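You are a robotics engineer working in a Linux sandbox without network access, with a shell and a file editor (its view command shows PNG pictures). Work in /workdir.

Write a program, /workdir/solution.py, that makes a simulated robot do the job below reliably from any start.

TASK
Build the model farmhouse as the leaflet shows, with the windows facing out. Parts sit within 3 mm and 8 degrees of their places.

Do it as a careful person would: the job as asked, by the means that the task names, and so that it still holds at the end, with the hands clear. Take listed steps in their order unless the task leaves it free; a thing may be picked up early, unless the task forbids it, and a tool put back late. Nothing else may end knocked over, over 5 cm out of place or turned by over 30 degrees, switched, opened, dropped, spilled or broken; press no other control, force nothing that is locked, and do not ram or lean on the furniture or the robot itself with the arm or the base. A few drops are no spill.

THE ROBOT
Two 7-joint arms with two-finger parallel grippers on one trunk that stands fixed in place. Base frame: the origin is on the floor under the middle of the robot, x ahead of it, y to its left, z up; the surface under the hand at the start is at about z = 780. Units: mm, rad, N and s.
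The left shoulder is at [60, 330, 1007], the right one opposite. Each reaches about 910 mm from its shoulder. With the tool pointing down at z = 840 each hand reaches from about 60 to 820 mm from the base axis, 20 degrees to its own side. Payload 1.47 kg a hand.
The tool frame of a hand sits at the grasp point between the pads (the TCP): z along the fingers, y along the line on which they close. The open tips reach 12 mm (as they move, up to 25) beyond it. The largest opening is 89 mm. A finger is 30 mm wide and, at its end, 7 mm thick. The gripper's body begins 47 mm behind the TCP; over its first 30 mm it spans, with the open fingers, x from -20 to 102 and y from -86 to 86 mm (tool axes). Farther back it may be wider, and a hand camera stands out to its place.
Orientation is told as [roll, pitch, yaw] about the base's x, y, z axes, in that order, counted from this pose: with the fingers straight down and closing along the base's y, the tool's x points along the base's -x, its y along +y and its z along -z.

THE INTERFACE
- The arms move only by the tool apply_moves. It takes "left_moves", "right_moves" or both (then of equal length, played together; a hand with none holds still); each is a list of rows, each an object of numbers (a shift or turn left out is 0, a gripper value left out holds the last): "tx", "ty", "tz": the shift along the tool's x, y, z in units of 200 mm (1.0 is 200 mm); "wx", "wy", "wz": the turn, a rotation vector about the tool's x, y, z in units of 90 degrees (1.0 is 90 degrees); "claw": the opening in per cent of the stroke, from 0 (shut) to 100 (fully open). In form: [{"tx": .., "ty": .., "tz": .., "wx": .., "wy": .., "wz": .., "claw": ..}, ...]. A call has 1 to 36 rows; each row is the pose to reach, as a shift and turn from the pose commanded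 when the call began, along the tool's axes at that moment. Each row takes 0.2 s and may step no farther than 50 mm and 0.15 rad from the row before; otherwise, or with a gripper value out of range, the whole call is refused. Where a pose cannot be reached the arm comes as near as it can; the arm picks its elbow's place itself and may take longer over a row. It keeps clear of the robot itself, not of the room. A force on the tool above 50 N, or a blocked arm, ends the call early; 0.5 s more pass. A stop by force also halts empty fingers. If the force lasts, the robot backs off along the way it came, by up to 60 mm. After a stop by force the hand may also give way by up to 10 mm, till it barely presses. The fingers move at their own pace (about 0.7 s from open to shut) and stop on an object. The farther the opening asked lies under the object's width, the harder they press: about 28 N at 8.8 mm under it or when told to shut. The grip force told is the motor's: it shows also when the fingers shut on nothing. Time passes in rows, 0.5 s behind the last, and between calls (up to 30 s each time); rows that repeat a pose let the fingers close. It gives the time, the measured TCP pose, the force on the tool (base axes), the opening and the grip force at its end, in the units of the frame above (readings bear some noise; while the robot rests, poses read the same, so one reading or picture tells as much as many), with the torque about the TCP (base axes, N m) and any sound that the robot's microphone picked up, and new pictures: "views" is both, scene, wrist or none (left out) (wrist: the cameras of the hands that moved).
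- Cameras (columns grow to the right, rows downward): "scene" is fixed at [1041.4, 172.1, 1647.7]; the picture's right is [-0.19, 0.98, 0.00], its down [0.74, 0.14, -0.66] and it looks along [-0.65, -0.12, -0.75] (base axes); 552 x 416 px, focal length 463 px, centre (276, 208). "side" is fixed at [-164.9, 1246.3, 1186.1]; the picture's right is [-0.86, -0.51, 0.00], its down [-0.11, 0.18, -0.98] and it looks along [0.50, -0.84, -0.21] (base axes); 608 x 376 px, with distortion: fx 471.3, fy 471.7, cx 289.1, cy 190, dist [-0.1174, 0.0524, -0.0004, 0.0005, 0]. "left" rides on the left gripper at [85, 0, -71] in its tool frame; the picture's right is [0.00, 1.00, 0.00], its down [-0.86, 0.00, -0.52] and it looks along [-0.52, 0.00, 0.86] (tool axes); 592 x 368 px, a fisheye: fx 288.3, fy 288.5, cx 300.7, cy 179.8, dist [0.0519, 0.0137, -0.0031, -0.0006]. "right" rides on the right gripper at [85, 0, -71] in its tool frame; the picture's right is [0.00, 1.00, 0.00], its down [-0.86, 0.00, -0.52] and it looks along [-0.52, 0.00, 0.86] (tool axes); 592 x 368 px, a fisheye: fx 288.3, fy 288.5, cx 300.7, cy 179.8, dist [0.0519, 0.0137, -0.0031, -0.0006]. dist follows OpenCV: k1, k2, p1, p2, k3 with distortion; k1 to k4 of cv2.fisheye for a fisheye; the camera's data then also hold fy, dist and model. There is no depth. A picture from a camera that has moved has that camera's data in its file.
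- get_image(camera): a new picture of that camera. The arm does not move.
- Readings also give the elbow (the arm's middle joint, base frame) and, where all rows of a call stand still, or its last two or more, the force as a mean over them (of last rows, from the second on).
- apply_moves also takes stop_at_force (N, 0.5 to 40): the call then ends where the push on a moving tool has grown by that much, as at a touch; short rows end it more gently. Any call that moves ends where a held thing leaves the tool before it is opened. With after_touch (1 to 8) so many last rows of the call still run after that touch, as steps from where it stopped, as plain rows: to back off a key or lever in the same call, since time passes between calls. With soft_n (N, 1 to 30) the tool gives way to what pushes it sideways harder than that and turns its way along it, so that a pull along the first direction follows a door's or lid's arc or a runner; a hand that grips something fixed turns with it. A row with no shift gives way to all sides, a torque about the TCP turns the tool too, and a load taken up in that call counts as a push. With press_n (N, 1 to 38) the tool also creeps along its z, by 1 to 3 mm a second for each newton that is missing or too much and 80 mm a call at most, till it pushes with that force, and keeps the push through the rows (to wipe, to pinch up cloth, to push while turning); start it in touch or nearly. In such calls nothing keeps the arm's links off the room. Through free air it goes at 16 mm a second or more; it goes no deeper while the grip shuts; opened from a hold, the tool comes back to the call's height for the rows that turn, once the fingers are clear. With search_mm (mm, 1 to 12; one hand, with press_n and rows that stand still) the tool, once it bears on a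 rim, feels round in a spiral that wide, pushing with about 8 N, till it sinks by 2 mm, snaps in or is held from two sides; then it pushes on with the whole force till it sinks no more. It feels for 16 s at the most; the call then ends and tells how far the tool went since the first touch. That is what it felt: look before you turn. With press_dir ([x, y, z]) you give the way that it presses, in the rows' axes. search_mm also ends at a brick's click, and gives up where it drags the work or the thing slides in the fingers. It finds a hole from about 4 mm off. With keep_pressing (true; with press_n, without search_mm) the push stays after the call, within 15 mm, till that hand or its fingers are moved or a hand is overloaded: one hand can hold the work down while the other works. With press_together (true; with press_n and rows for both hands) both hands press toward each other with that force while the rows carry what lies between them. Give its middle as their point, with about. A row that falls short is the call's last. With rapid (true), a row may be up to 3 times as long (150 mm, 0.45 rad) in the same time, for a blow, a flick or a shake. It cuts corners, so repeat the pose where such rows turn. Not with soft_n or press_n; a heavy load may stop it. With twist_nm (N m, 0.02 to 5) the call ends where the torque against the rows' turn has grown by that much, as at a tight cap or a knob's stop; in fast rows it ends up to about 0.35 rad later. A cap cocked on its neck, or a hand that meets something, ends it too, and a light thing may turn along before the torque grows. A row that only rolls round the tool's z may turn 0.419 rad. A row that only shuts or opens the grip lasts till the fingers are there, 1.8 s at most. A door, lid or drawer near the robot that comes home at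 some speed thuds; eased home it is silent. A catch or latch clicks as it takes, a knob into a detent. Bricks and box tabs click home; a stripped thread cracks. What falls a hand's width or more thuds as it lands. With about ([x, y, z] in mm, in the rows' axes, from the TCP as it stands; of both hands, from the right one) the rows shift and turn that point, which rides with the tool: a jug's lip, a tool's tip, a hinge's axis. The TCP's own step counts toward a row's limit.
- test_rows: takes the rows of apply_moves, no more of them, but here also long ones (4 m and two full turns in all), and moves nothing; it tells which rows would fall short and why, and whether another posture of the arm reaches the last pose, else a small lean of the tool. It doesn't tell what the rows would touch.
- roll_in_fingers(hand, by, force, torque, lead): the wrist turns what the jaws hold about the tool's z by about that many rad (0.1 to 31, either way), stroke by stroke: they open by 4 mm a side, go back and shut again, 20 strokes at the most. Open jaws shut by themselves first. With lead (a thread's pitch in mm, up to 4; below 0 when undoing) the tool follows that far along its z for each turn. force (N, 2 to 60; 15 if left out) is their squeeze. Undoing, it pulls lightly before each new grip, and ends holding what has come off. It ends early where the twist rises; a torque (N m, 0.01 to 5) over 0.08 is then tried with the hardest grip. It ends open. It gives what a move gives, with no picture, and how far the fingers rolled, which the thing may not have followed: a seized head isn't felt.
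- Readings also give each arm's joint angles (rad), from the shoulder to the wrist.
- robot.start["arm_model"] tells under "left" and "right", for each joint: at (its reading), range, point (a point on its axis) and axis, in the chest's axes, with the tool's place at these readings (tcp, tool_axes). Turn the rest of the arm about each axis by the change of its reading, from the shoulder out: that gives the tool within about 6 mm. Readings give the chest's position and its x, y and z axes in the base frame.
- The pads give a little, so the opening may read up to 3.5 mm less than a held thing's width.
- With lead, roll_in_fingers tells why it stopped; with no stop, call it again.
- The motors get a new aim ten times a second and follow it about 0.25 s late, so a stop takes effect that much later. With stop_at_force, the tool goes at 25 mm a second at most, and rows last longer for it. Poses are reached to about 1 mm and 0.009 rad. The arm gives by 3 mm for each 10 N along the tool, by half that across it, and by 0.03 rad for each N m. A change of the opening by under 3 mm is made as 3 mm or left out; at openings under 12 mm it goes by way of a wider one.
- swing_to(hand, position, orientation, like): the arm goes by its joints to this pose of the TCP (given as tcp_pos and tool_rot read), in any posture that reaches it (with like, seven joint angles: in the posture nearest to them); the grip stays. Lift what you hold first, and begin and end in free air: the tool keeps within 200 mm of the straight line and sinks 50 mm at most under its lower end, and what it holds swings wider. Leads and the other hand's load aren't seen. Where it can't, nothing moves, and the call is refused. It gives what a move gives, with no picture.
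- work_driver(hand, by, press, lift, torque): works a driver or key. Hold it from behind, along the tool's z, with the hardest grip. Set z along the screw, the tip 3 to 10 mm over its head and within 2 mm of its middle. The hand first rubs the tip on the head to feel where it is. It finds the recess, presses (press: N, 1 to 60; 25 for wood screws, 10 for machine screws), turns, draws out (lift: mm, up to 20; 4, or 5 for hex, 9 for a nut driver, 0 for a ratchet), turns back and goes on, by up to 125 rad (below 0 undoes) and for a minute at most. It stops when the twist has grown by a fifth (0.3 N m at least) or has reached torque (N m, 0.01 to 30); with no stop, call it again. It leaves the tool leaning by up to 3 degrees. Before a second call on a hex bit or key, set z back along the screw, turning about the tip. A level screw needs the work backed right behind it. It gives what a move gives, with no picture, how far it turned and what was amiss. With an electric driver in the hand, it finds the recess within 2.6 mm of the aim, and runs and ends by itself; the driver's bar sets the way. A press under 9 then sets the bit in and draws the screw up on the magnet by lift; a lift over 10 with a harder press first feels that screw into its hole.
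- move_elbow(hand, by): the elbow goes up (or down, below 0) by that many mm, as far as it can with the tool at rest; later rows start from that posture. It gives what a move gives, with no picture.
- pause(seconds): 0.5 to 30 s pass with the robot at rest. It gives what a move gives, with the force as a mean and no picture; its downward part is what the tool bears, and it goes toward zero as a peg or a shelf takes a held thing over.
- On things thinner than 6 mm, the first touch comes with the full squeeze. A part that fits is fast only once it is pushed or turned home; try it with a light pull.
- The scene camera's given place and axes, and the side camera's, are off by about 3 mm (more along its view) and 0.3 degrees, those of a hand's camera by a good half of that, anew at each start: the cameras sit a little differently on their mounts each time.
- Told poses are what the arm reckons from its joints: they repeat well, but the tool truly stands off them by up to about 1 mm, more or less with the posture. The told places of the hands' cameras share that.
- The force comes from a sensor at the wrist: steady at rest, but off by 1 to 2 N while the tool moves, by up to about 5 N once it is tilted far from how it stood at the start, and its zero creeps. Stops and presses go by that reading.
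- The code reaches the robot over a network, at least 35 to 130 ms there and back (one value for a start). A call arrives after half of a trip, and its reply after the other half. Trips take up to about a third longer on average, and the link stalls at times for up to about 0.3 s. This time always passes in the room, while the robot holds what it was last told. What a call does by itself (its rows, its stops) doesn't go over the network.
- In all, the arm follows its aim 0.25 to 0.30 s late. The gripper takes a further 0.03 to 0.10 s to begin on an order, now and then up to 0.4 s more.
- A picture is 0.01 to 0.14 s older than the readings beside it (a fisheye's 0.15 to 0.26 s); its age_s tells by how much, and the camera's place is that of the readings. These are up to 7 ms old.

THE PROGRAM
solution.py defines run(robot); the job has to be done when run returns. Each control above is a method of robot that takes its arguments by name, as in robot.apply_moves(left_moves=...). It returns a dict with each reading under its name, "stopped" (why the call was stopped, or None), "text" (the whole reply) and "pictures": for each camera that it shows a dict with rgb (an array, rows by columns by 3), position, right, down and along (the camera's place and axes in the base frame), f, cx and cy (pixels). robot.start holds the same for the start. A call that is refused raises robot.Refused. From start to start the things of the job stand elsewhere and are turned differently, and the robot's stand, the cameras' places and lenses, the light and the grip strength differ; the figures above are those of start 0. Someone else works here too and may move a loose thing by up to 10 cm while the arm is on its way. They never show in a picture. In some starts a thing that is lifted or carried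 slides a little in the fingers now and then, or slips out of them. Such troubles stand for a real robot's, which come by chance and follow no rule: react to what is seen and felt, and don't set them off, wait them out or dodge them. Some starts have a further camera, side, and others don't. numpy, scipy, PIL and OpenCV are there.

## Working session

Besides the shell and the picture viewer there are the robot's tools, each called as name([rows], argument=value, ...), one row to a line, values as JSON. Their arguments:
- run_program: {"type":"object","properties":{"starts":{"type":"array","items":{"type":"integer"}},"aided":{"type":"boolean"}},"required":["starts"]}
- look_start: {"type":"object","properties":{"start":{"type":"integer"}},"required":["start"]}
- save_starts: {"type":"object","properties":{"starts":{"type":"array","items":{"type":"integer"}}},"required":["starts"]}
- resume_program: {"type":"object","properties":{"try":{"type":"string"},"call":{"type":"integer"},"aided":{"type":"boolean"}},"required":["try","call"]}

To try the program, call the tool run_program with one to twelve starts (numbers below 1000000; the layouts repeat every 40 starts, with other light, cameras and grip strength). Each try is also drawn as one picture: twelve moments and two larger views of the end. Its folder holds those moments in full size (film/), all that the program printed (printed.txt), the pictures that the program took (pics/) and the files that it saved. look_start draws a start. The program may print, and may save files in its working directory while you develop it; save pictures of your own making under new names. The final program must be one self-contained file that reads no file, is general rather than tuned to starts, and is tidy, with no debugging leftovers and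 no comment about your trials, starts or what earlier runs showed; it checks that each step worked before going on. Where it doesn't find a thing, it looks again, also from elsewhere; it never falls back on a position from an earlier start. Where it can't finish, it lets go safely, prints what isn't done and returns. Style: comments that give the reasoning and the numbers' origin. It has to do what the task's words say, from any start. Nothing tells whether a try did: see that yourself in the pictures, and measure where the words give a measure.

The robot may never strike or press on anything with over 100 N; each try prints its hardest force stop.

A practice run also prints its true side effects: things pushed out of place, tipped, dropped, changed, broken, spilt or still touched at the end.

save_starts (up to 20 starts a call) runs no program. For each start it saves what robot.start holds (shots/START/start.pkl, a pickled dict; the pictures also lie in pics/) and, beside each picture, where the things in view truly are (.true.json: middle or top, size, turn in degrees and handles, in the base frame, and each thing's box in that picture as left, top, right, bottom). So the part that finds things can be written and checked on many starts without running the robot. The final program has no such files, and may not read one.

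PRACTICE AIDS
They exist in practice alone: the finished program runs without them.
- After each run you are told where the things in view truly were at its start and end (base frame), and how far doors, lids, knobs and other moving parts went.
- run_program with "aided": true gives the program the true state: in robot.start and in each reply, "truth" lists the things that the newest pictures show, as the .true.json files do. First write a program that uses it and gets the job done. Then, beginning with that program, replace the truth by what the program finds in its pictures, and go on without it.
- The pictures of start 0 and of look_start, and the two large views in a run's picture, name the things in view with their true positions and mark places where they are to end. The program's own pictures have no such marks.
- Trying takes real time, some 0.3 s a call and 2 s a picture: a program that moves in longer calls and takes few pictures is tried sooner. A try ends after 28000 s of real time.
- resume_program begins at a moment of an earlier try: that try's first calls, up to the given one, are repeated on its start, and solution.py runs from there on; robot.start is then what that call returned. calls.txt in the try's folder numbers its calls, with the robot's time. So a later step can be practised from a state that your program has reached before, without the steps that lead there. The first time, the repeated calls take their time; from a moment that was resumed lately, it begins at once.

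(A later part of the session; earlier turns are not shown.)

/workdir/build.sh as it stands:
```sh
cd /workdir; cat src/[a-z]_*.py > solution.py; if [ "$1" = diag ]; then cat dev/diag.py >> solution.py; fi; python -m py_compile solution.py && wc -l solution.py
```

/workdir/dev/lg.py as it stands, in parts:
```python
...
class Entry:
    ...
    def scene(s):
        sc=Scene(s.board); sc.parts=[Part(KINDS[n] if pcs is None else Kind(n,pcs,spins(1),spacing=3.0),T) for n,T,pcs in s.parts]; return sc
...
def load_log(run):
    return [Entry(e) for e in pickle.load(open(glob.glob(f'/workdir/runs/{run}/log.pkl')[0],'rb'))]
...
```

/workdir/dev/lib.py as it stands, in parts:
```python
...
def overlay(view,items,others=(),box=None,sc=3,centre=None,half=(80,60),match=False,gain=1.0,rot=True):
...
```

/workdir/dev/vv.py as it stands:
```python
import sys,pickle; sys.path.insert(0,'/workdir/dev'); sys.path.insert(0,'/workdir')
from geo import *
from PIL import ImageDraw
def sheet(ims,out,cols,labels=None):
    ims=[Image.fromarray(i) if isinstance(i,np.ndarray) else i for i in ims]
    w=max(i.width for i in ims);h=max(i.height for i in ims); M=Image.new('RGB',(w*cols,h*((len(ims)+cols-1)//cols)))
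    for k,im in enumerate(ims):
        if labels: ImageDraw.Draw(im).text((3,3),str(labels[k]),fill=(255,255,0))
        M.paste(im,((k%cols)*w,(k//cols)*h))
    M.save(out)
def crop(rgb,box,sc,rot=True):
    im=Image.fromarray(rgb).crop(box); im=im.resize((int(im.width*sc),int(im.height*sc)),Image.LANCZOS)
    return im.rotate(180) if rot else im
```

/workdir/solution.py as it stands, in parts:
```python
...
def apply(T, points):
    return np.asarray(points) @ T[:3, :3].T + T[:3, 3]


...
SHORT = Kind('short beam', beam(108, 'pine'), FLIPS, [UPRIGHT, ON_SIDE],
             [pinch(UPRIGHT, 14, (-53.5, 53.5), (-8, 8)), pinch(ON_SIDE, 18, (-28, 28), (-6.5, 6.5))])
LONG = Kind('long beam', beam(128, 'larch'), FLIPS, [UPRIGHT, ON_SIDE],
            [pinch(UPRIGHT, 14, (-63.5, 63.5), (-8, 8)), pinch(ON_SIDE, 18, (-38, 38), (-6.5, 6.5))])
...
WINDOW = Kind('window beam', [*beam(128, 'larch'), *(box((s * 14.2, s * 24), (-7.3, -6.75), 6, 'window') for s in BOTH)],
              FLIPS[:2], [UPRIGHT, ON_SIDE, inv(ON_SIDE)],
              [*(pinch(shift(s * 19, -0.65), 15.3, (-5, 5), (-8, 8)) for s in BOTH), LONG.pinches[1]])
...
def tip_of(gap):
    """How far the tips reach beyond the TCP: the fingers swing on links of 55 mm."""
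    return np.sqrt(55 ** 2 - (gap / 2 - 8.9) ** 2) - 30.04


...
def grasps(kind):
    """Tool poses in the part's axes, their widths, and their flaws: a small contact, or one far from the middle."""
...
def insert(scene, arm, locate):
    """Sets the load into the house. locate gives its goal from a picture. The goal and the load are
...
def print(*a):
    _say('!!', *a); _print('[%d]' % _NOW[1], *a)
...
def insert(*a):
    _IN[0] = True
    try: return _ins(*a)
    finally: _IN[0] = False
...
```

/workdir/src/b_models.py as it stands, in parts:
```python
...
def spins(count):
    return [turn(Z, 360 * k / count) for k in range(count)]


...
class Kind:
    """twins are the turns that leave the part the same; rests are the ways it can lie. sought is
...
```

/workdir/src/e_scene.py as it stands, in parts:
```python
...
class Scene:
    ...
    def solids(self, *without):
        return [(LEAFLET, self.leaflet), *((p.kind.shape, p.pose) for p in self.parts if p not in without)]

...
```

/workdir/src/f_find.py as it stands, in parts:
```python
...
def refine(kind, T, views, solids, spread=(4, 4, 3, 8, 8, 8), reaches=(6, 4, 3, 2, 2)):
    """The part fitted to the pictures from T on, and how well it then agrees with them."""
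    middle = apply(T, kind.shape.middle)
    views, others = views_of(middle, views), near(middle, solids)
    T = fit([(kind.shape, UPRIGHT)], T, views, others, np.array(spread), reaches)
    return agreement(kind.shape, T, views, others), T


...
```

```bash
                     parts=[(p.kind.name, p.pose, p.kind.shape.pieces if p.kind.name in ('house', 'hand') else None) for p in scene.parts], index=scene.parts.index(part) if part in scene.parts else None,
                     lost=[(p.kind.name, p.pose, p.kind.shape.pieces if p.kind.name == 'house' else None) for p in scene.lost]))
def _after_read(c, r, self, reply):
    if self.view:
        p = reply['pictures'][self.name]; self.view._gap = self.gap
        self.view._pic = {**{k: p[k] for k in ('f', 'fy', 'cx', 'cy', 'dist')}, 'rgb': cv2.imencode('.png', np.asarray(p['rgb']))[1]}
_wrap('read', after=_after_read, owner=Arm)
_wrap('release_gap', before=lambda scene, arm, goal: _GOAL.__setitem__(0, goal))
_IN = [False]
_ins = insert
def insert(*a):
    _IN[0] = True
    try: return _ins(*a)
    finally: _IN[0] = False
def _after_lower(c, r, arm, T, *a):
    if _IN[0]:
        aim = _GOAL[0] @ inv(arm.grip); off = difference(arm.pose, aim)
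        _PECKS.append(dict(kind=arm.load.kind.name, step=20 - len(_B[0].wanted), arm=arm.name, height=r, aim=aim, pose=arm.pose, goal=_GOAL[0], house=_B[0].house.pose, text=_LAST[0], force=arm.force))
        _say('  peck %.1f' % r, 'tool-xy', _r(off[:2] @ np.array([unit(aim[:2, 0]), unit(aim[:2, 1])]).T), 'yaw', _r(np.degrees(off[5])), (_LAST[0] or '-')[11:17])
    else: _say('  lower %.1f' % r, 'off', _d(arm.pose, raised(T, r)), 'F', _r(arm.force), (_LAST[0] or '-')[:17])
_wrap('lower', after=_after_lower)
def _plan(p):
    T = p.part.pose @ p.tool @ p.lean; U = p.goal @ p.tool
    return '%s %s at %s cost %.1f gap %.0f tilt %.0f/%.0f lean %.0f tip %s -> %s' % (p.arm.name, p.part.kind.name, _r(p.part.middle, 0), p.cost, p.gap, angle_of(-T[2, 2]), angle_of(-U[2, 2]), apart(p.lean, UPRIGHT)[1], _r(apply(p.tool, [0, 0, tip_of(p.width)]), 0), _r(p.goal[:3, 3], 0))
_wrap('grasp', before=lambda scene, plan, *a: _say('GRASP', _plan(plan), 'real %.0f' % (time.time() - _T0)))
_wrap('find', before=lambda self, views, *a: [_keep(v, 'find', None) for v in views], after=lambda c, r, self, views, *a: _say('FIND', len(views), 'views; missing', [k.name for k in self.missing()]), owner=Builder)
_wrap('fit_in', after=lambda c, r, self, plan, parent, place: _say('PLACED', plan.part.kind.name, 'seen off by', _d(inv(self.house.pose) @ plan.part.kind.twin_near(plan.part.pose, self.house.pose @ self.places[plan.part.kind]), self.places[plan.part.kind]), 'house', _r(self.house.pose[:3, 3]), _r(heading(self.house.pose[:3, 0]))), owner=Builder)
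_wrap('hand_over', before=lambda self, part: _say('HANDOVER?', part.kind.name), owner=Builder)
_wrap('ease', before=lambda self, part, goals: _say('EASE', part.kind.name, _r(part.middle, 0), 'up', _r(part.pose[2, :3], 2)), owner=Builder)
_LAST = [None]
_run = run
def run(robot):
    for name in ('apply_moves', 'test_rows', 'swing_to', 'pause', 'move_elbow'):
        def g(_f=getattr(robot, name), _n=name, **k):
            r = _f(**k); _NOW[1] += 1
            if 'time_s' in r: _NOW[0] = r['time_s']
            if _n == 'apply_moves':
                _LAST[0] = r['stopped']
                if r['stopped'] and 'stop_at_force' not in k: _say('  STOPPED', r['stopped'])
            if _n == 'test_rows' and 'every row is in reach' not in r['text']: _say('  test_rows:', r['text'][:230].replace('\n', ' '))
            return r
        setattr(robot, name, g)
    try: _run(robot)
    except Exception:
        _say('CRASH', traceback.format_exc()); raise
    finally:
        _say('END real %.0f cpu %.0f' % (time.time() - _T0, time.process_time())); pickle.dump(_LOG, open('log.pkl', 'wb')); pickle.dump(_PECKS, open('pecks.pkl', 'wb'))
E
cat > dev/summ.py <<'E'
import sys,glob,re
# summ.py RUN [starts]: one line per run + anomalies
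for d in sorted(glob.glob(f'/workdir/runs/{sys.argv[1]}_start*'),key=lambda d:int(d.split('start')[1])):
    s=d.split('start')[1]
    if len(sys.argv)>2 and s not in sys.argv[2:]: continue
    L=open(d+'/diag.txt').read().splitlines(); out=[]; pecks=[]; notes=[]; g=0
    for l in L:
        b=l[l.find(']')+2:].strip()
        if b.startswith('peck'): pecks.append(float(b.split()[1]))
        elif b.startswith('GRASP'): g+=1
        elif b.startswith('PLACED'):
            out.append(b.split()[1][:2]+('%.1f'%pecks[-1] if pecks else '')+('x%d'%len(pecks) if len(pecks)>1 else '')+('g%d'%g if g>1 else '')); pecks=[]; g=0
        elif b.startswith(('!!','STOPPED','CRASH','EASE','END')) or b.startswith('FIND') and not b.endswith('[]'): notes.append(l[:150])
        elif b.startswith('load'):
            v=[abs(float(x)) for x in re.findall(r'-?\d+\.\d+',b)]
            if max(v[1:4])>2.5 or max(v[4:7])>2.5 or v[0]<0.25: notes.append(l)
    print(f'== {s}: {len(out)} placed:',' '.join(out))
    for l in (notes if len(notes)<14 else notes[:10]+['...']+notes[-3:]): print('   ',l)
E
bash build.sh diag; python -m pyflakes solution.py 2>&1 | head
```

```text
1820 solution.py
python3.13: No module named pyflakes
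```

```bash
cd /workdir && bash build.sh diag && grep -c "def hand_over" solution.py && python -c "
import sys; sys.path.insert(0,'dev')
from lib import *
print({k.name:len(grasps(k)[0]) for k in (WINDOW,LONG,SHORT)}, sorted(set(np.round(apply(T,[0,0,tip_of(w)])[0]) for T,w,f in zip(*grasps(WINDOW)) if T[2,2]<-0.999)))"
```

```text
1820 solution.py
1
{'window beam': 5976, 'long beam': 6164, 'short beam': 6292} [np.float64(-23.0), np.float64(-19.0), np.float64(-15.0), np.float64(15.0), np.float64(19.0), np.float64(23.0)]
```

run_program(starts=[0,13,15,16])

```text
start 0: the program ran to its end; ended at 1171 s after 578 calls; force stops 0; side effects: farm roof is still touched; picture: runs/014_start0/film.png
truly, at the start (base frame, mm): farmhouse base middle [447.0, 55.0, 817.0], turned -90.0 degrees; model balcony middle [387.0, -96.0, 800.0], turned 119.0 degrees; model water trough middle [317.0, 23.0, 798.0], turned 38.0 degrees; long beam middle [369.0, 487.0, 798.0], turned 4.0 degrees; long beam middle [357.0, 448.0, 798.0], turned 0.0 degrees; short beam middle [358.0, 325.0, 798.0], turned 0.0 degrees; short beam middle [358.0, 284.0, 798.0], turned 0.0 degrees; window beam middle [467.0, 440.0, 798.0], turned -90.0 degrees; window beam middle [467.0, 275.0, 798.0], turned -90.0 degrees; short beam middle [358.0, 243.0, 798.0], turned 0.0 degrees; short beam middle [358.0, 202.0, 798.0], turned 0.0 degrees; long beam middle [357.0, 407.0, 798.0], turned 0.0 degrees; long beam middle [358.0, 366.0, 798.0], turned 0.0 degrees; short beam middle [555.0, 484.0, 798.0], turned -164.0 degrees; short beam middle [548.0, 309.0, 798.0], turned -66.0 degrees; model gable middle [313.0, -321.0, 809.0], turned -90.0 degrees
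truly, at the end (base frame, mm): farmhouse base middle [447.0, 55.0, 817.0], turned -90.0 degrees; model balcony middle [403.0, 55.0, 848.0], turned -90.0 degrees; model water trough middle [409.0, -25.0, 805.0], turned 90.0 degrees; long beam middle [426.0, 55.0, 846.0], turned -90.0 degrees; long beam middle [498.0, 56.0, 846.0], turned -90.0 degrees; short beam middle [460.0, 102.0, 890.0], turned 1.0 degrees; short beam middle [461.0, 10.0, 890.0], turned 1.0 degrees; window beam middle [498.0, 56.0, 864.0], turned 91.0 degrees; window beam middle [424.0, 56.0, 864.0], turned -89.0 degrees; short beam middle [460.0, 102.0, 873.0], turned 0.0 degrees; short beam middle [461.0, 10.0, 873.0], turned 0.0 degrees; long beam middle [424.0, 56.0, 881.0], turned -89.0 degrees; long beam middle [496.0, 56.0, 881.0], turned -89.0 degrees; short beam middle [462.0, 10.0, 855.0], turned -180.0 degrees; short beam middle [461.0, 102.0, 855.0], turned 0.0 degrees; model gable middle [496.0, 57.0, 911.0], turned -90.0 degrees
[274] the house is no longer where it was
[301] the house is no longer where it was
[328] the house is no longer where it was
[355] the house is no longer where it was
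[382] the house is no longer where it was
[410] the house is no longer where it was
[438] the house is no longer where it was
[466] the house is no longer where it was
[494] the house is no longer where it was
[522] the house is no longer where it was
[550] the house is no longer where it was
[578] the house is no longer where it was
[578] Not done: the roof could not be set in. Still to be set in: roof, turret, chimney, spire.
[578] there is no place to lay the roof down

start 13: the program ran to its end; ended at 1823 s after 977 calls; force stops 0; side effects: farm roof is still touched; picture: runs/014_start13/film.png
truly, at the start (base frame, mm): farmhouse base middle [551.0, -150.0, 817.0], turned -90.0 degrees; model balcony middle [425.0, -335.0, 800.0], turned -90.0 degrees; model water trough middle [490.0, -312.0, 798.0], turned 57.0 degrees; long beam middle [447.0, 291.0, 798.0], turned -166.0 degrees; long beam middle [642.0, 263.0, 798.0], turned -124.0 degrees; short beam middle [462.0, 121.0, 798.0], turned 0.0 degrees; short beam middle [462.0, 80.0, 798.0], turned 0.0 degrees; window beam middle [571.0, 235.0, 798.0], turned -90.0 degrees; window beam middle [571.0, 70.0, 798.0], turned -90.0 degrees; short beam middle [443.0, 12.0, 798.0], turned 179.0 degrees; short beam middle [426.0, -177.0, 798.0], turned 123.0 degrees; long beam middle [465.0, 243.0, 798.0], turned -3.0 degrees; long beam middle [462.0, 162.0, 798.0], turned 0.0 degrees; short beam middle [647.0, 151.0, 798.0], turned 174.0 degrees; short beam middle [620.0, 70.0, 798.0], turned -90.0 degrees; model gable middle [415.0, -525.0, 809.0], turned -90.0 degrees
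truly, at the end (base frame, mm): farmhouse base middle [551.0, -150.0, 817.0], turned -90.0 degrees; model balcony middle [507.0, -150.0, 848.0], turned -90.0 degrees; model water trough middle [513.0, -230.0, 805.0], turned 90.0 degrees; long beam middle [600.0, -150.0, 881.0], turned -90.0 degrees; long beam middle [528.0, -150.0, 881.0], turned -90.0 degrees; short beam middle [564.0, -196.0, 873.0], turned 0.0 degrees; short beam middle [564.0, -104.0, 855.0], turned 0.0 degrees; window beam middle [601.0, -150.0, 864.0], turned 90.0 degrees; window beam middle [527.0, -150.0, 864.0], turned -90.0 degrees; short beam middle [564.0, -196.0, 855.0], turned 180.0 degrees; short beam middle [564.0, -104.0, 873.0], turned 180.0 degrees; long beam middle [601.0, -150.0, 846.0], turned -90.0 degrees; long beam middle [529.0, -150.0, 846.0], turned -90.0 degrees; short beam middle [565.0, -104.0, 890.0], turned -180.0 degrees; short beam middle [565.0, -196.0, 890.0], turned 0.0 degrees; model gable middle [601.0, -150.0, 911.0], turned -90.0 degrees
[295] the house is no longer where it was
[355] the house is not to be seen
[417] the house is not to be seen
[479] the house is not to be seen
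[541] the house is not to be seen
[603] the house is not to be seen
[665] the house is not to be seen
[727] the house is not to be seen
[789] the house is not to be seen
[851] the house is not to be seen
[913] the house is not to be seen
[975] the house is not to be seen
[975] Not done: the roof could not be set in. Still to be set in: roof, turret, chimney, spire.
[977] there is no place to lay the roof down

start 15: the program ran to its end; ended at 700 s after 341 calls; force stops 0; side effects: none; picture: runs/014_start15/film.png
truly, at the start (base frame, mm): farmhouse base middle [401.0, 0.0, 817.0], turned -90.0 degrees; model balcony middle [374.0, -222.0, 800.0], turned 164.0 degrees; model water trough middle [273.0, -95.0, 798.0], turned 87.0 degrees; long beam middle [312.0, 435.0, 798.0], turned 0.0 degrees; long beam middle [312.0, 394.0, 798.0], turned 0.0 degrees; short beam middle [312.0, 271.0, 798.0], turned 0.0 degrees; short beam middle [312.0, 230.0, 798.0], turned 0.0 degrees; window beam middle [417.0, 428.0, 798.0], turned -82.0 degrees; window beam middle [421.0, 220.0, 798.0], turned -90.0 degrees; short beam middle [312.0, 189.0, 798.0], turned 0.0 degrees; short beam middle [402.0, 126.0, 798.0], turned 0.0 degrees; long beam middle [312.0, 353.0, 798.0], turned 0.0 degrees; long beam middle [312.0, 312.0, 798.0], turned 0.0 degrees; short beam middle [496.0, 403.0, 798.0], turned 51.0 degrees; short beam middle [465.0, 240.0, 798.0], turned 72.0 degrees; model gable middle [246.0, -240.0, 809.0], turned -87.0 degrees
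truly, at the end (base frame, mm): farmhouse base middle [401.0, 0.0, 817.0], turned -90.0 degrees; model balcony middle [357.0, 0.0, 848.0], turned -90.0 degrees; model water trough middle [363.0, -80.0, 805.0], turned 90.0 degrees; long beam middle [451.0, 1.0, 846.0], turned -90.0 degrees; long beam middle [379.0, 0.0, 881.0], turned -90.0 degrees; short beam middle [415.0, -46.0, 890.0], turned 1.0 degrees; short beam middle [415.0, 46.0, 873.0], turned 0.0 degrees; window beam middle [452.0, 0.0, 864.0], turned 90.0 degrees; window beam middle [379.0, 0.0, 864.0], turned -90.0 degrees; short beam middle [415.0, -46.0, 873.0], turned 0.0 degrees; short beam middle [415.0, 46.0, 890.0], turned 0.0 degrees; long beam middle [451.0, 0.0, 881.0], turned -90.0 degrees; long beam middle [379.0, 0.0, 846.0], turned -90.0 degrees; short beam middle [416.0, -46.0, 855.0], turned 0.0 degrees; short beam middle [416.0, 46.0, 855.0], turned 0.0 degrees; model gable middle [379.0, 0.0, 911.0], turned -89.0 degrees

start 16: the program ran to its end; ended at 678 s after 332 calls; force stops 0; side effects: none; picture: runs/014_start16/film.png
truly, at the start (base frame, mm): farmhouse base middle [501.0, 50.0, 817.0], turned -90.0 degrees; model balcony middle [441.0, -185.0, 800.0], turned -25.0 degrees; model water trough middle [488.0, -107.0, 798.0], turned -98.0 degrees; long beam middle [412.0, 485.0, 798.0], turned 0.0 degrees; long beam middle [412.0, 444.0, 798.0], turned 0.0 degrees; short beam middle [439.0, 303.0, 798.0], turned -10.0 degrees; short beam middle [575.0, 390.0, 798.0], turned -16.0 degrees; window beam middle [497.0, 485.0, 798.0], turned -91.0 degrees; window beam middle [521.0, 270.0, 798.0], turned -90.0 degrees; short beam middle [375.0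, 214.0, 798.0], turned -24.0 degrees; short beam middle [378.0, 80.0, 798.0], turned 120.0 degrees; long beam middle [412.0, 403.0, 798.0], turned 0.0 degrees; long beam middle [412.0, 362.0, 798.0], turned 0.0 degrees; short beam middle [584.0, 505.0, 798.0], turned 61.0 degrees; short beam middle [570.0, 270.0, 798.0], turned -90.0 degrees; model gable middle [365.0, -325.0, 809.0], turned -90.0 degrees
truly, at the end (base frame, mm): farmhouse base middle [501.0, 50.0, 817.0], turned -90.0 degrees; model balcony middle [457.0, 51.0, 848.0], turned -90.0 degrees; model water trough middle [463.0, -29.0, 805.0], turned -90.0 degrees; long beam middle [479.0, 50.0, 846.0], turned -90.0 degrees; long beam middle [552.0, 50.0, 846.0], turned -90.0 degrees; short beam middle [515.0, 96.0, 855.0], turned 0.0 degrees; short beam middle [516.0, 4.0, 873.0], turned 0.0 degrees; window beam middle [552.0, 50.0, 864.0], turned 90.0 degrees; window beam middle [479.0, 50.0, 864.0], turned -90.0 degrees; short beam middle [516.0, 96.0, 890.0], turned 0.0 degrees; short beam middle [516.0, 3.0, 890.0], turned -180.0 degrees; long beam middle [480.0, 50.0, 881.0], turned -90.0 degrees; long beam middle [552.0, 50.0, 881.0], turned -90.0 degrees; short beam middle [516.0, 4.0, 855.0], turned 0.0 degrees; short beam middle [516.0, 96.0, 873.0], turned -180.0 degrees; model gable middle [553.0, 49.0, 911.0], turned -90.0 degrees
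[163] the left arm was stopped on its way (stopped in row 7 (left hand): the held thing left the tool; the commanded pose is now the measured one)
```

```bash
cd /workdir && python dev/summ.py 014; grep -A32 "GRASP.*roof" runs/014_start16/diag.txt | cut -c1-130 | head -50
```

```text
== 0: 16 placed: tr1.0x2 ba1.2 lo0.5 lo-0.2 sh0.5 sh0.5 wi0.5x3 wi-0.3 sh-1.0 sh0.8x2 lo0.3 lo-0.2 sh0.3 sh1.0x3 ga0.8 ga-0.6
    [ 560|274] !! the house is no longer where it was
    [ 611|301] !! the house is no longer where it was
    [ 664|328] !! the house is no longer where it was
    [ 717|355] !! the house is no longer where it was
    [ 771|382] !! the house is no longer where it was
    [ 826|410] !! the house is no longer where it was
    [ 882|438] !! the house is no longer where it was
    [ 940|466] !! the house is no longer where it was
    [ 998|494] !! the house is no longer where it was
    [1057|522] !! the house is no longer where it was
    ...
    [1171|578] !! Not done: the roof could not be set in. Still to be set in: roof, turret, chimney, spire.
    [1171|578] !! there is no place to lay the roof down
    [1171|578] END real 2166 cpu 79
== 13: 16 placed: tr0.3 ba0.6 lo0.2 lo1.1x7 sh0.5 sh-0.0x3 wi1.3x6 wi-1.9 sh0.9 sh-0.3 lo1.1x4 lo-0.3 sh0.1 sh-0.5 ga0.5 ga1.8
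    [ 587|295] !! the house is no longer where it was
    [ 600|301] FIND 3 views; missing ['house']
    [ 645|327] FIND 12 views; missing ['house']
    [ 690|355] FIND 12 views; missing ['house', 'turret']
    [ 690|355] !! the house is not to be seen
    [ 708|363] FIND 3 views; missing ['house', 'turret']
    [ 750|389] FIND 12 views; missing ['house', 'turret', 'chimney']
    [ 803|417] FIND 12 views; missing ['house', 'turret', 'chimney']
    [ 803|417] !! the house is not to be seen
    [ 822|425] FIND 3 views; missing ['house', 'turret', 'chimney']
    ...
    [1816|975] !! Not done: the roof could not be set in. Still to be set in: roof, turret, chimney, spire.
    [1823|977] !! there is no place to lay the roof down
    [1823|977] END real 3308 cpu 235
== 15: 20 placed: tr-0.3 ba0.7 lo0.4 lo-0.5 sh0.5 sh0.3x5 wi-0.4 wi1.2 sh-0.2 sh-0.6 lo0.5 lo0.5x5 sh-0.6x2 sh1.6 ga0.1 ga-0.3 ro0.3 tu-0.5x5 ch-0.6 sp0.6
    [ 623|302]   load 0.23 -0.6 -0.0 0.6 / -0.0 0.1 0.0 gap 20.0
    [ 700|341] END real 1382 cpu 61
== 16: 20 placed: tr-0.0 ba0.2 lo0.1 lo-0.2x2 sh-0.1 sh0.9 wi1.2 wi0.7 sh1.2 sh0.5g2 lo0.0 lo0.4 sh1.0 sh0.0 ga0.4 ga1.3 ro1.1 tu0.7 ch-1.2 sp1.2
    [ 342|163]   STOPPED stopped in row 7 (left hand): the held thing left the tool; the commanded pose is now the measured one
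    [ 342|163] !! the left arm was stopped on its way (stopped in row 7 (left hand): the held thing left the tool; the commanded pose is now the measured 
    [ 678|332] END real 1284 cpu 60
[ 558|274] GRASP right roof at 578 -315 820 cost 1.1 gap 24 tilt 0/1 lean 0 tip 0 0 35 -> 516 49 901 real 1048
[ 562|276]   confirm roof 0.63 -0.0 0.1 -0.6 / -0.2 0.2 -0.0
[ 567|278]   lower 0.7 off 0.3 -0.1 0.0 / 0.0 -0.3 -0.2 F 0.0 -0.3 0.1 -
[ 576|282]   load 0.56 -0.1 -0.0 -0.4 / 0.0 -0.2 -0.1 gap 16.0
[ 576|282]   track 0.46 -0.0 -0.0 -0.0 / -0.1 -0.3 -0.0
[ 579|283]   load 0.57 -0.0 -0.0 -0.0 / -0.0 -0.1 0.0 gap 16.0
[ 579|283]   track 0.48 -0.2 -0.3 0.3 / -0.1 -0.0 0.0
[ 585|285]   peck 1.1 tool-xy -0.6 0.7 yaw -0.0 row 16
[ 589|288]   track 0.52 -0.1 0.1 -0.1 / 0.0 0.1 -0.0
[ 589|288]   confirm roof 0.60 -0.0 -2.3 -1.0 / -0.1 0.3 -0.3
[ 589|288] PLACED roof seen off by 1.6 0.2 0.2 / -0.2 -0.0 -0.3 house 514.4 49.8 788.8 -89.9
[ 589|288] GRASP right turret at 573 -124 809 cost 0.1 gap 28 tilt 0/0 lean 0 tip -0 0 3 -> 475 50 948 real 1112
[ 593|290]   confirm turret 0.44 -0.2 -0.4 -0.1 / 0.0 -0.1 0.5
[ 598|292]   lower 0.3 off 0.5 0.1 0.0 / 0.2 -0.2 -0.2 F 0.4 -0.5 -0.1 -
[ 603|296]   load 0.28 0.2 -0.0 -0.0 / 0.1 -0.5 0.0 gap 19.9
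[ 603|296]   track 0.46 0.0 0.0 0.1 / 0.0 -0.0 -0.0 parent 0.0 -0.1 0.1 / -0.4 0.2 0.1
[ 606|297]   load 0.29 0.1 0.0 -0.2 / 0.1 -0.2 0.0 gap 19.9
[ 606|297]   track 0.50 0.2 0.6 0.1 / 0.1 -0.1 0.1 parent -0.1 -0.2 0.1 / -0.2 0.1 0.0
[ 611|299]   peck 0.7 tool-xy -0.2 0.3 yaw -0.2 row 16
[ 616|302]   track 0.48 0.7 -0.6 -0.1 / -0.0 -0.2 -0.0 parent -0.2 -0.1 0.0 / -0.1 0.3 -0.0
[ 616|302]   confirm turret 0.42 -0.4 -0.6 -0.0 / -0.5 -0.0 0.3
[ 616|302] PLACED turret seen off by -0.2 -0.3 0.9 / 0.1 -0.3 0.2 house 515.4 48.9 788.7 -90.4
[ 616|302] GRASP right chimney at 338 -59 806 cost 0.1 gap 27 tilt 0/0 lean 0 tip -0 -4 12 -> 549 10 928 real 1168
[ 621|304]   confirm chimney 0.56 -0.3 0.3 -0.1 / 0.1 -0.0 -1.0
[ 625|306]   lower -0.2 off 0.3 0.5 0.0 / -0.2 -0.0 -0.3 F 0.2 -0.5 0.4 -
[ 632|310]   load 0.46 -0.6 0.1 1.0 / -0.2 0.3 0.0 gap 19.3
[ 632|310]   track 0.55 -0.1 -0.1 0.0 / -0.0 0.0 -0.0 parent 0.0 -0.0 -0.1 / 0.0 0.1 -0.0
[ 634|311]   load 0.46 -0.1 -0.1 0.2 / -0.1 0.2 -0.0 gap 19.3
[ 634|311]   track 0.54 0.5 -0.1 0.1 / -0.0 -0.1 0.0 parent 0.0 -0.0 -0.1 / 0.0 0.0 -0.0
[ 640|313]   peck -1.2 tool-xy 0.3 0.6 yaw 0.1 row 17
[ 644|316]   track 0.51 -0.1 -0.1 -0.1 / 0.0 -0.0 -0.1 parent 0.0 -0.0 -0.1 / 0.0 0.1 -0.0
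[ 644|316]   confirm chimney 0.68 -0.0 0.3 0.4 / 2.5 -0.5 0.1
[ 644|316] PLACED chimney seen off by -1.5 0.6 -0.7 / 0.2 2.3 0.3 house 515.3 48.7 789.3 -90.3
```

View /workdir/runs/014_start16/film.png

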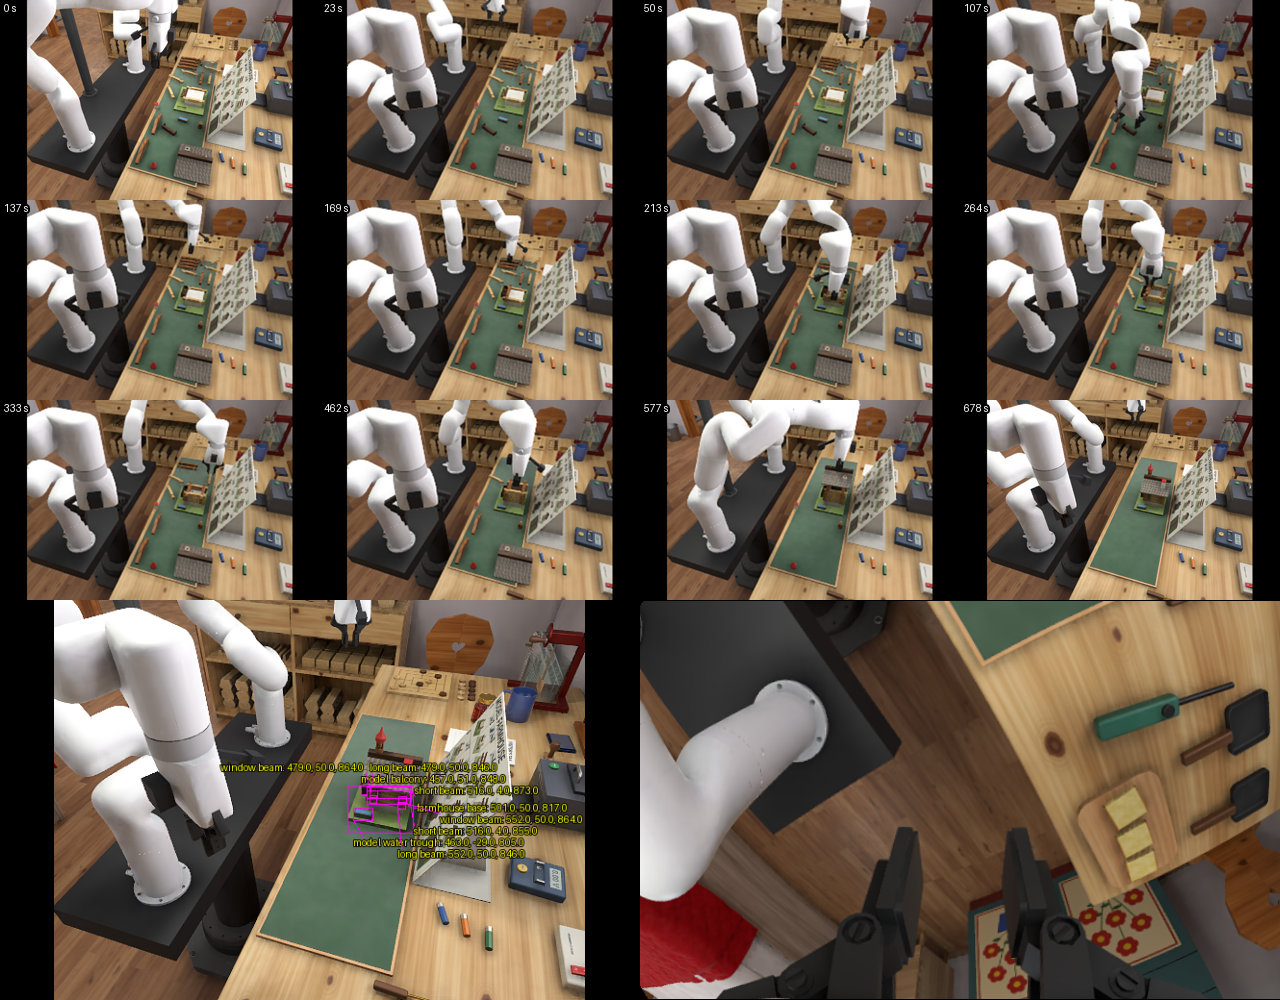

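```bash
cd /workdir && grep -A8 "GRASP.*roof" runs/014_start0/diag.txt | head -12 | cut -c1-140; grep -A6 "GRASP.*roof" runs/014_start13/diag.txt | head -8 | cut -c1-140; ls runs/014_start0/pics | wc -l; ls runs/014_start0/pics | grep png | sed -n 98,112p | tr '\n' ' '; sed -n 268,276p runs/014_start0/calls.txt | cut -c1-150
```

```text
[ 544|264] GRASP right roof at 510 -306 815 cost 1.0 gap 24 tilt 3/1 lean 0 tip 0 0 35 -> 461 56 902 real 1041
[ 546|266]   confirm roof 0.69 -0.3 0.3 0.4 / 0.2 0.1 0.0
[ 551|268]   lower -0.2 off -0.4 -0.3 0.0 / -0.2 -0.1 -0.0 F 0.1 0.4 -0.2 -
[ 560|274] !! the house is no longer where it was
[ 581|284] FIND 3 views; missing []
[ 586|286]   load 0.59 0.2 -0.1 -0.8 / 0.4 0.2 0.1 gap 16.0
[ 591|288]   lower 1.9 off -0.4 -0.1 -0.0 / 0.0 -0.0 0.1 F 0.0 0.3 -0.5 stopped in row 11
[ 595|291]   confirm roof 0.66 0.1 -0.3 -0.6 / 0.1 -0.1 0.2
[ 595|291] GRASP right roof at 402 -124 821 cost 0.3 gap 24 tilt 0/0 lean 0 tip 0 0 35 -> 461 56 901 real 1137
[ 597|293]   confirm roof 0.70 -0.0 -0.1 -0.0 / 0.0 -0.1 -0.0
[ 602|295]   lower -0.3 off 0.4 -0.5 -0.0 / -0.0 0.2 0.2 F 0.1 0.2 -0.6 -
[ 611|301] !! the house is no longer where it was
[ 570|285] GRASP right roof at 623 -489 820 cost 0.3 gap 24 tilt 0/0 lean 0 tip 0 0 35 -> 564 -150 900 real 1134
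[ 574|287]   confirm roof 0.68 -0.1 0.1 0.2 / -0.4 -0.1 0.2
[ 579|289]   lower -0.4 off -0.2 0.2 0.0 / -0.3 -0.0 -0.1 F -0.1 0.6 -0.2 -
[ 587|295] !! the house is no longer where it was
[ 600|301] FIND 3 views; missing ['house']
[ 645|327] FIND 12 views; missing ['house']
[ 690|355] FIND 12 views; missing ['house', 'turret']
342
371_right.png 373_right.png 377_left.png 379_left.png 383_right.png 385_right.png 391_right.png 393_right.png 399_right.png 401_right.png 405_left.png 407_left.png 412_right.png 414_right.png 419_right.png 268 551.0 s apply_moves
269 552.2 s apply_moves
270 553.6 s apply_moves
271 553.7 s test_rows
272 558.3 s apply_moves
273 558.5 s test_rows
274 560.2 s apply_moves
275 560.3 s test_rows
276 563.9 s apply_moves
```

```bash
cd /workdir && python - <<'E'
import sys; sys.path.insert(0,'dev')
from lib import *
import os
ims=[];lab=[]
for run,calls in (('014_start0',(272,274)),('014_start13',(293,295))):
    for c in calls:
        f=glob.glob(f'runs/{run}/pics/{c}_*.png'); ims.append(Image.open(f[0]).convert('RGB').rotate(180)); lab.append(run+' '+os.path.basename(f[0]))
sheet(ims,'/tmp/a.png',2,lab)
E
```

```text
Traceback (most recent call last):
  File "<stdin>", line 7, in <module>
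IndexError: list index out of range
```

View /tmp/a.png

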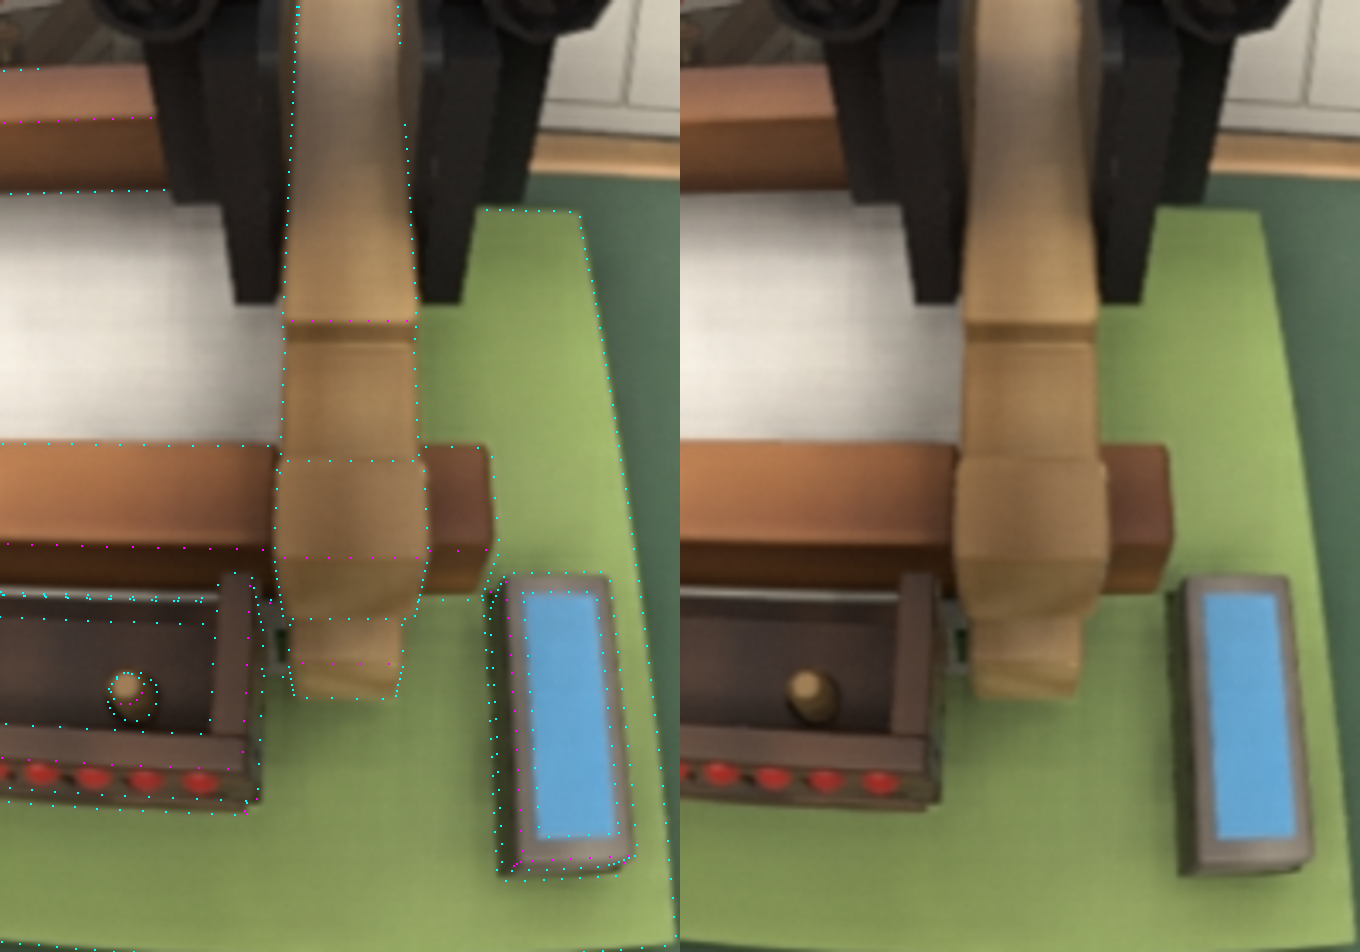

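```bash
cd /workdir && ls runs/014_start0/pics | grep png | sed -n '1,3p;60,80p' | tr '\n' ' '; python - <<'E'
import sys; sys.path.insert(0,'dev')
from lg import *
import os
ims=[];lab=[]
for run,calls in (('014_start0',(576,578)),):
    for c in calls:
        f=glob.glob(f'runs/{run}/pics/{c:03d}_*.png'); ims.append(Image.open(f[0]).convert('RGB').rotate(180)); lab.append(run+' '+os.path.basename(f[0]))
L=[e for e in load_log('014_start13') if e.what=='find' and e.call==301]
for e in L[:2]:
    n,T,pcs=e.lost[0]; k=Kind('house',pcs,spins(1),spacing=3.0)
    print(refine(k,T,[e.view],e.scene.solids())[0])
    ims.append(overlay(e.view,[(k.shape,T)],box=(0,0,592,368),sc=1)); lab.append('13 find')
sheet(ims,'/tmp/a.png',2,lab)
E
```

```text
000_left.png 000_right.png 000_scene.png 225_left.png 227_left.png 234_left.png 235_left.png 241_left.png 243_left.png 249_left.png 250_left.png 256_left.png 258_left.png 264_left.png 265_left.png 273_left.png 275_left.png 281_left.png 282_left.png 288_left.png 290_left.png 296_left.png 297_left.png 303_left.png Traceback (most recent call last):
  File "<stdin>", line 7, in <module>
IndexError: list index out of range
```

View /tmp/a.png

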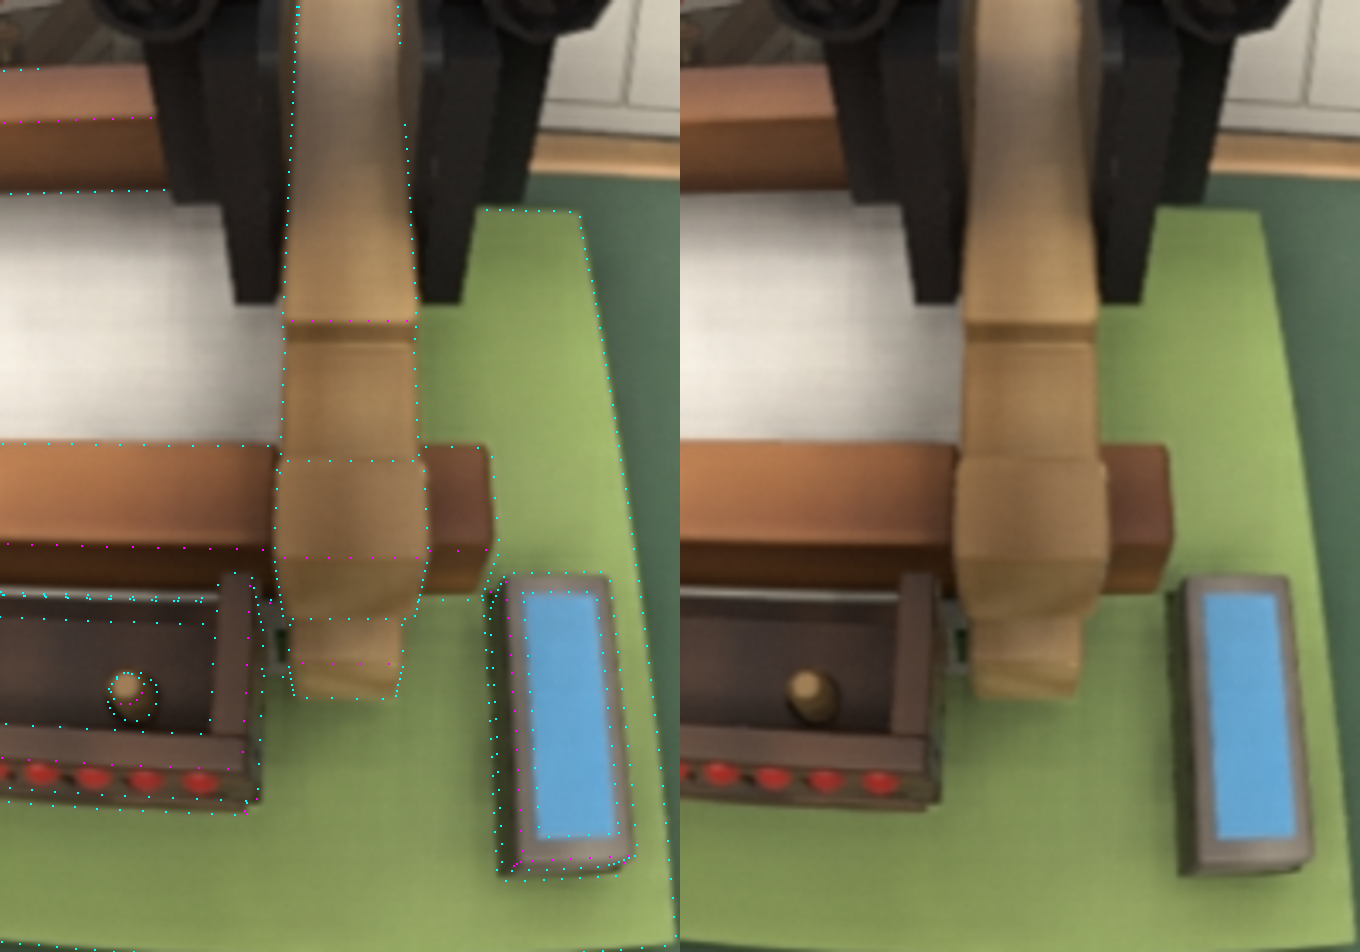

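```bash
cd /workdir && rm -f /tmp/a.png; python - <<'E'
import sys; sys.path.insert(0,'dev')
from lg import *
import os
ims=[];lab=[]
for f in sorted(glob.glob('runs/014_start0/pics/*.png'),key=lambda f:int(os.path.basename(f).split('_')[0]))[-2:]:
    ims.append(Image.open(f).convert('RGB').rotate(180)); lab.append(os.path.basename(f))
L=[e for e in load_log('014_start13') if e.what=='find' and e.call==301]
for e in L[:2]:
    n,T,pcs=e.lost[0]; k=Kind('house',pcs,spins(1),spacing=3.0)
    print(refine(k,T,[e.view],e.scene.solids())[0])
    ims.append(overlay(e.view,[(k.shape,T)],box=(0,0,592,368),sc=1)); lab.append('13 find')
sheet(ims,'/tmp/a.png',2,lab)
E
```

```text
0.025736018492409606
0.035048093515079315
```

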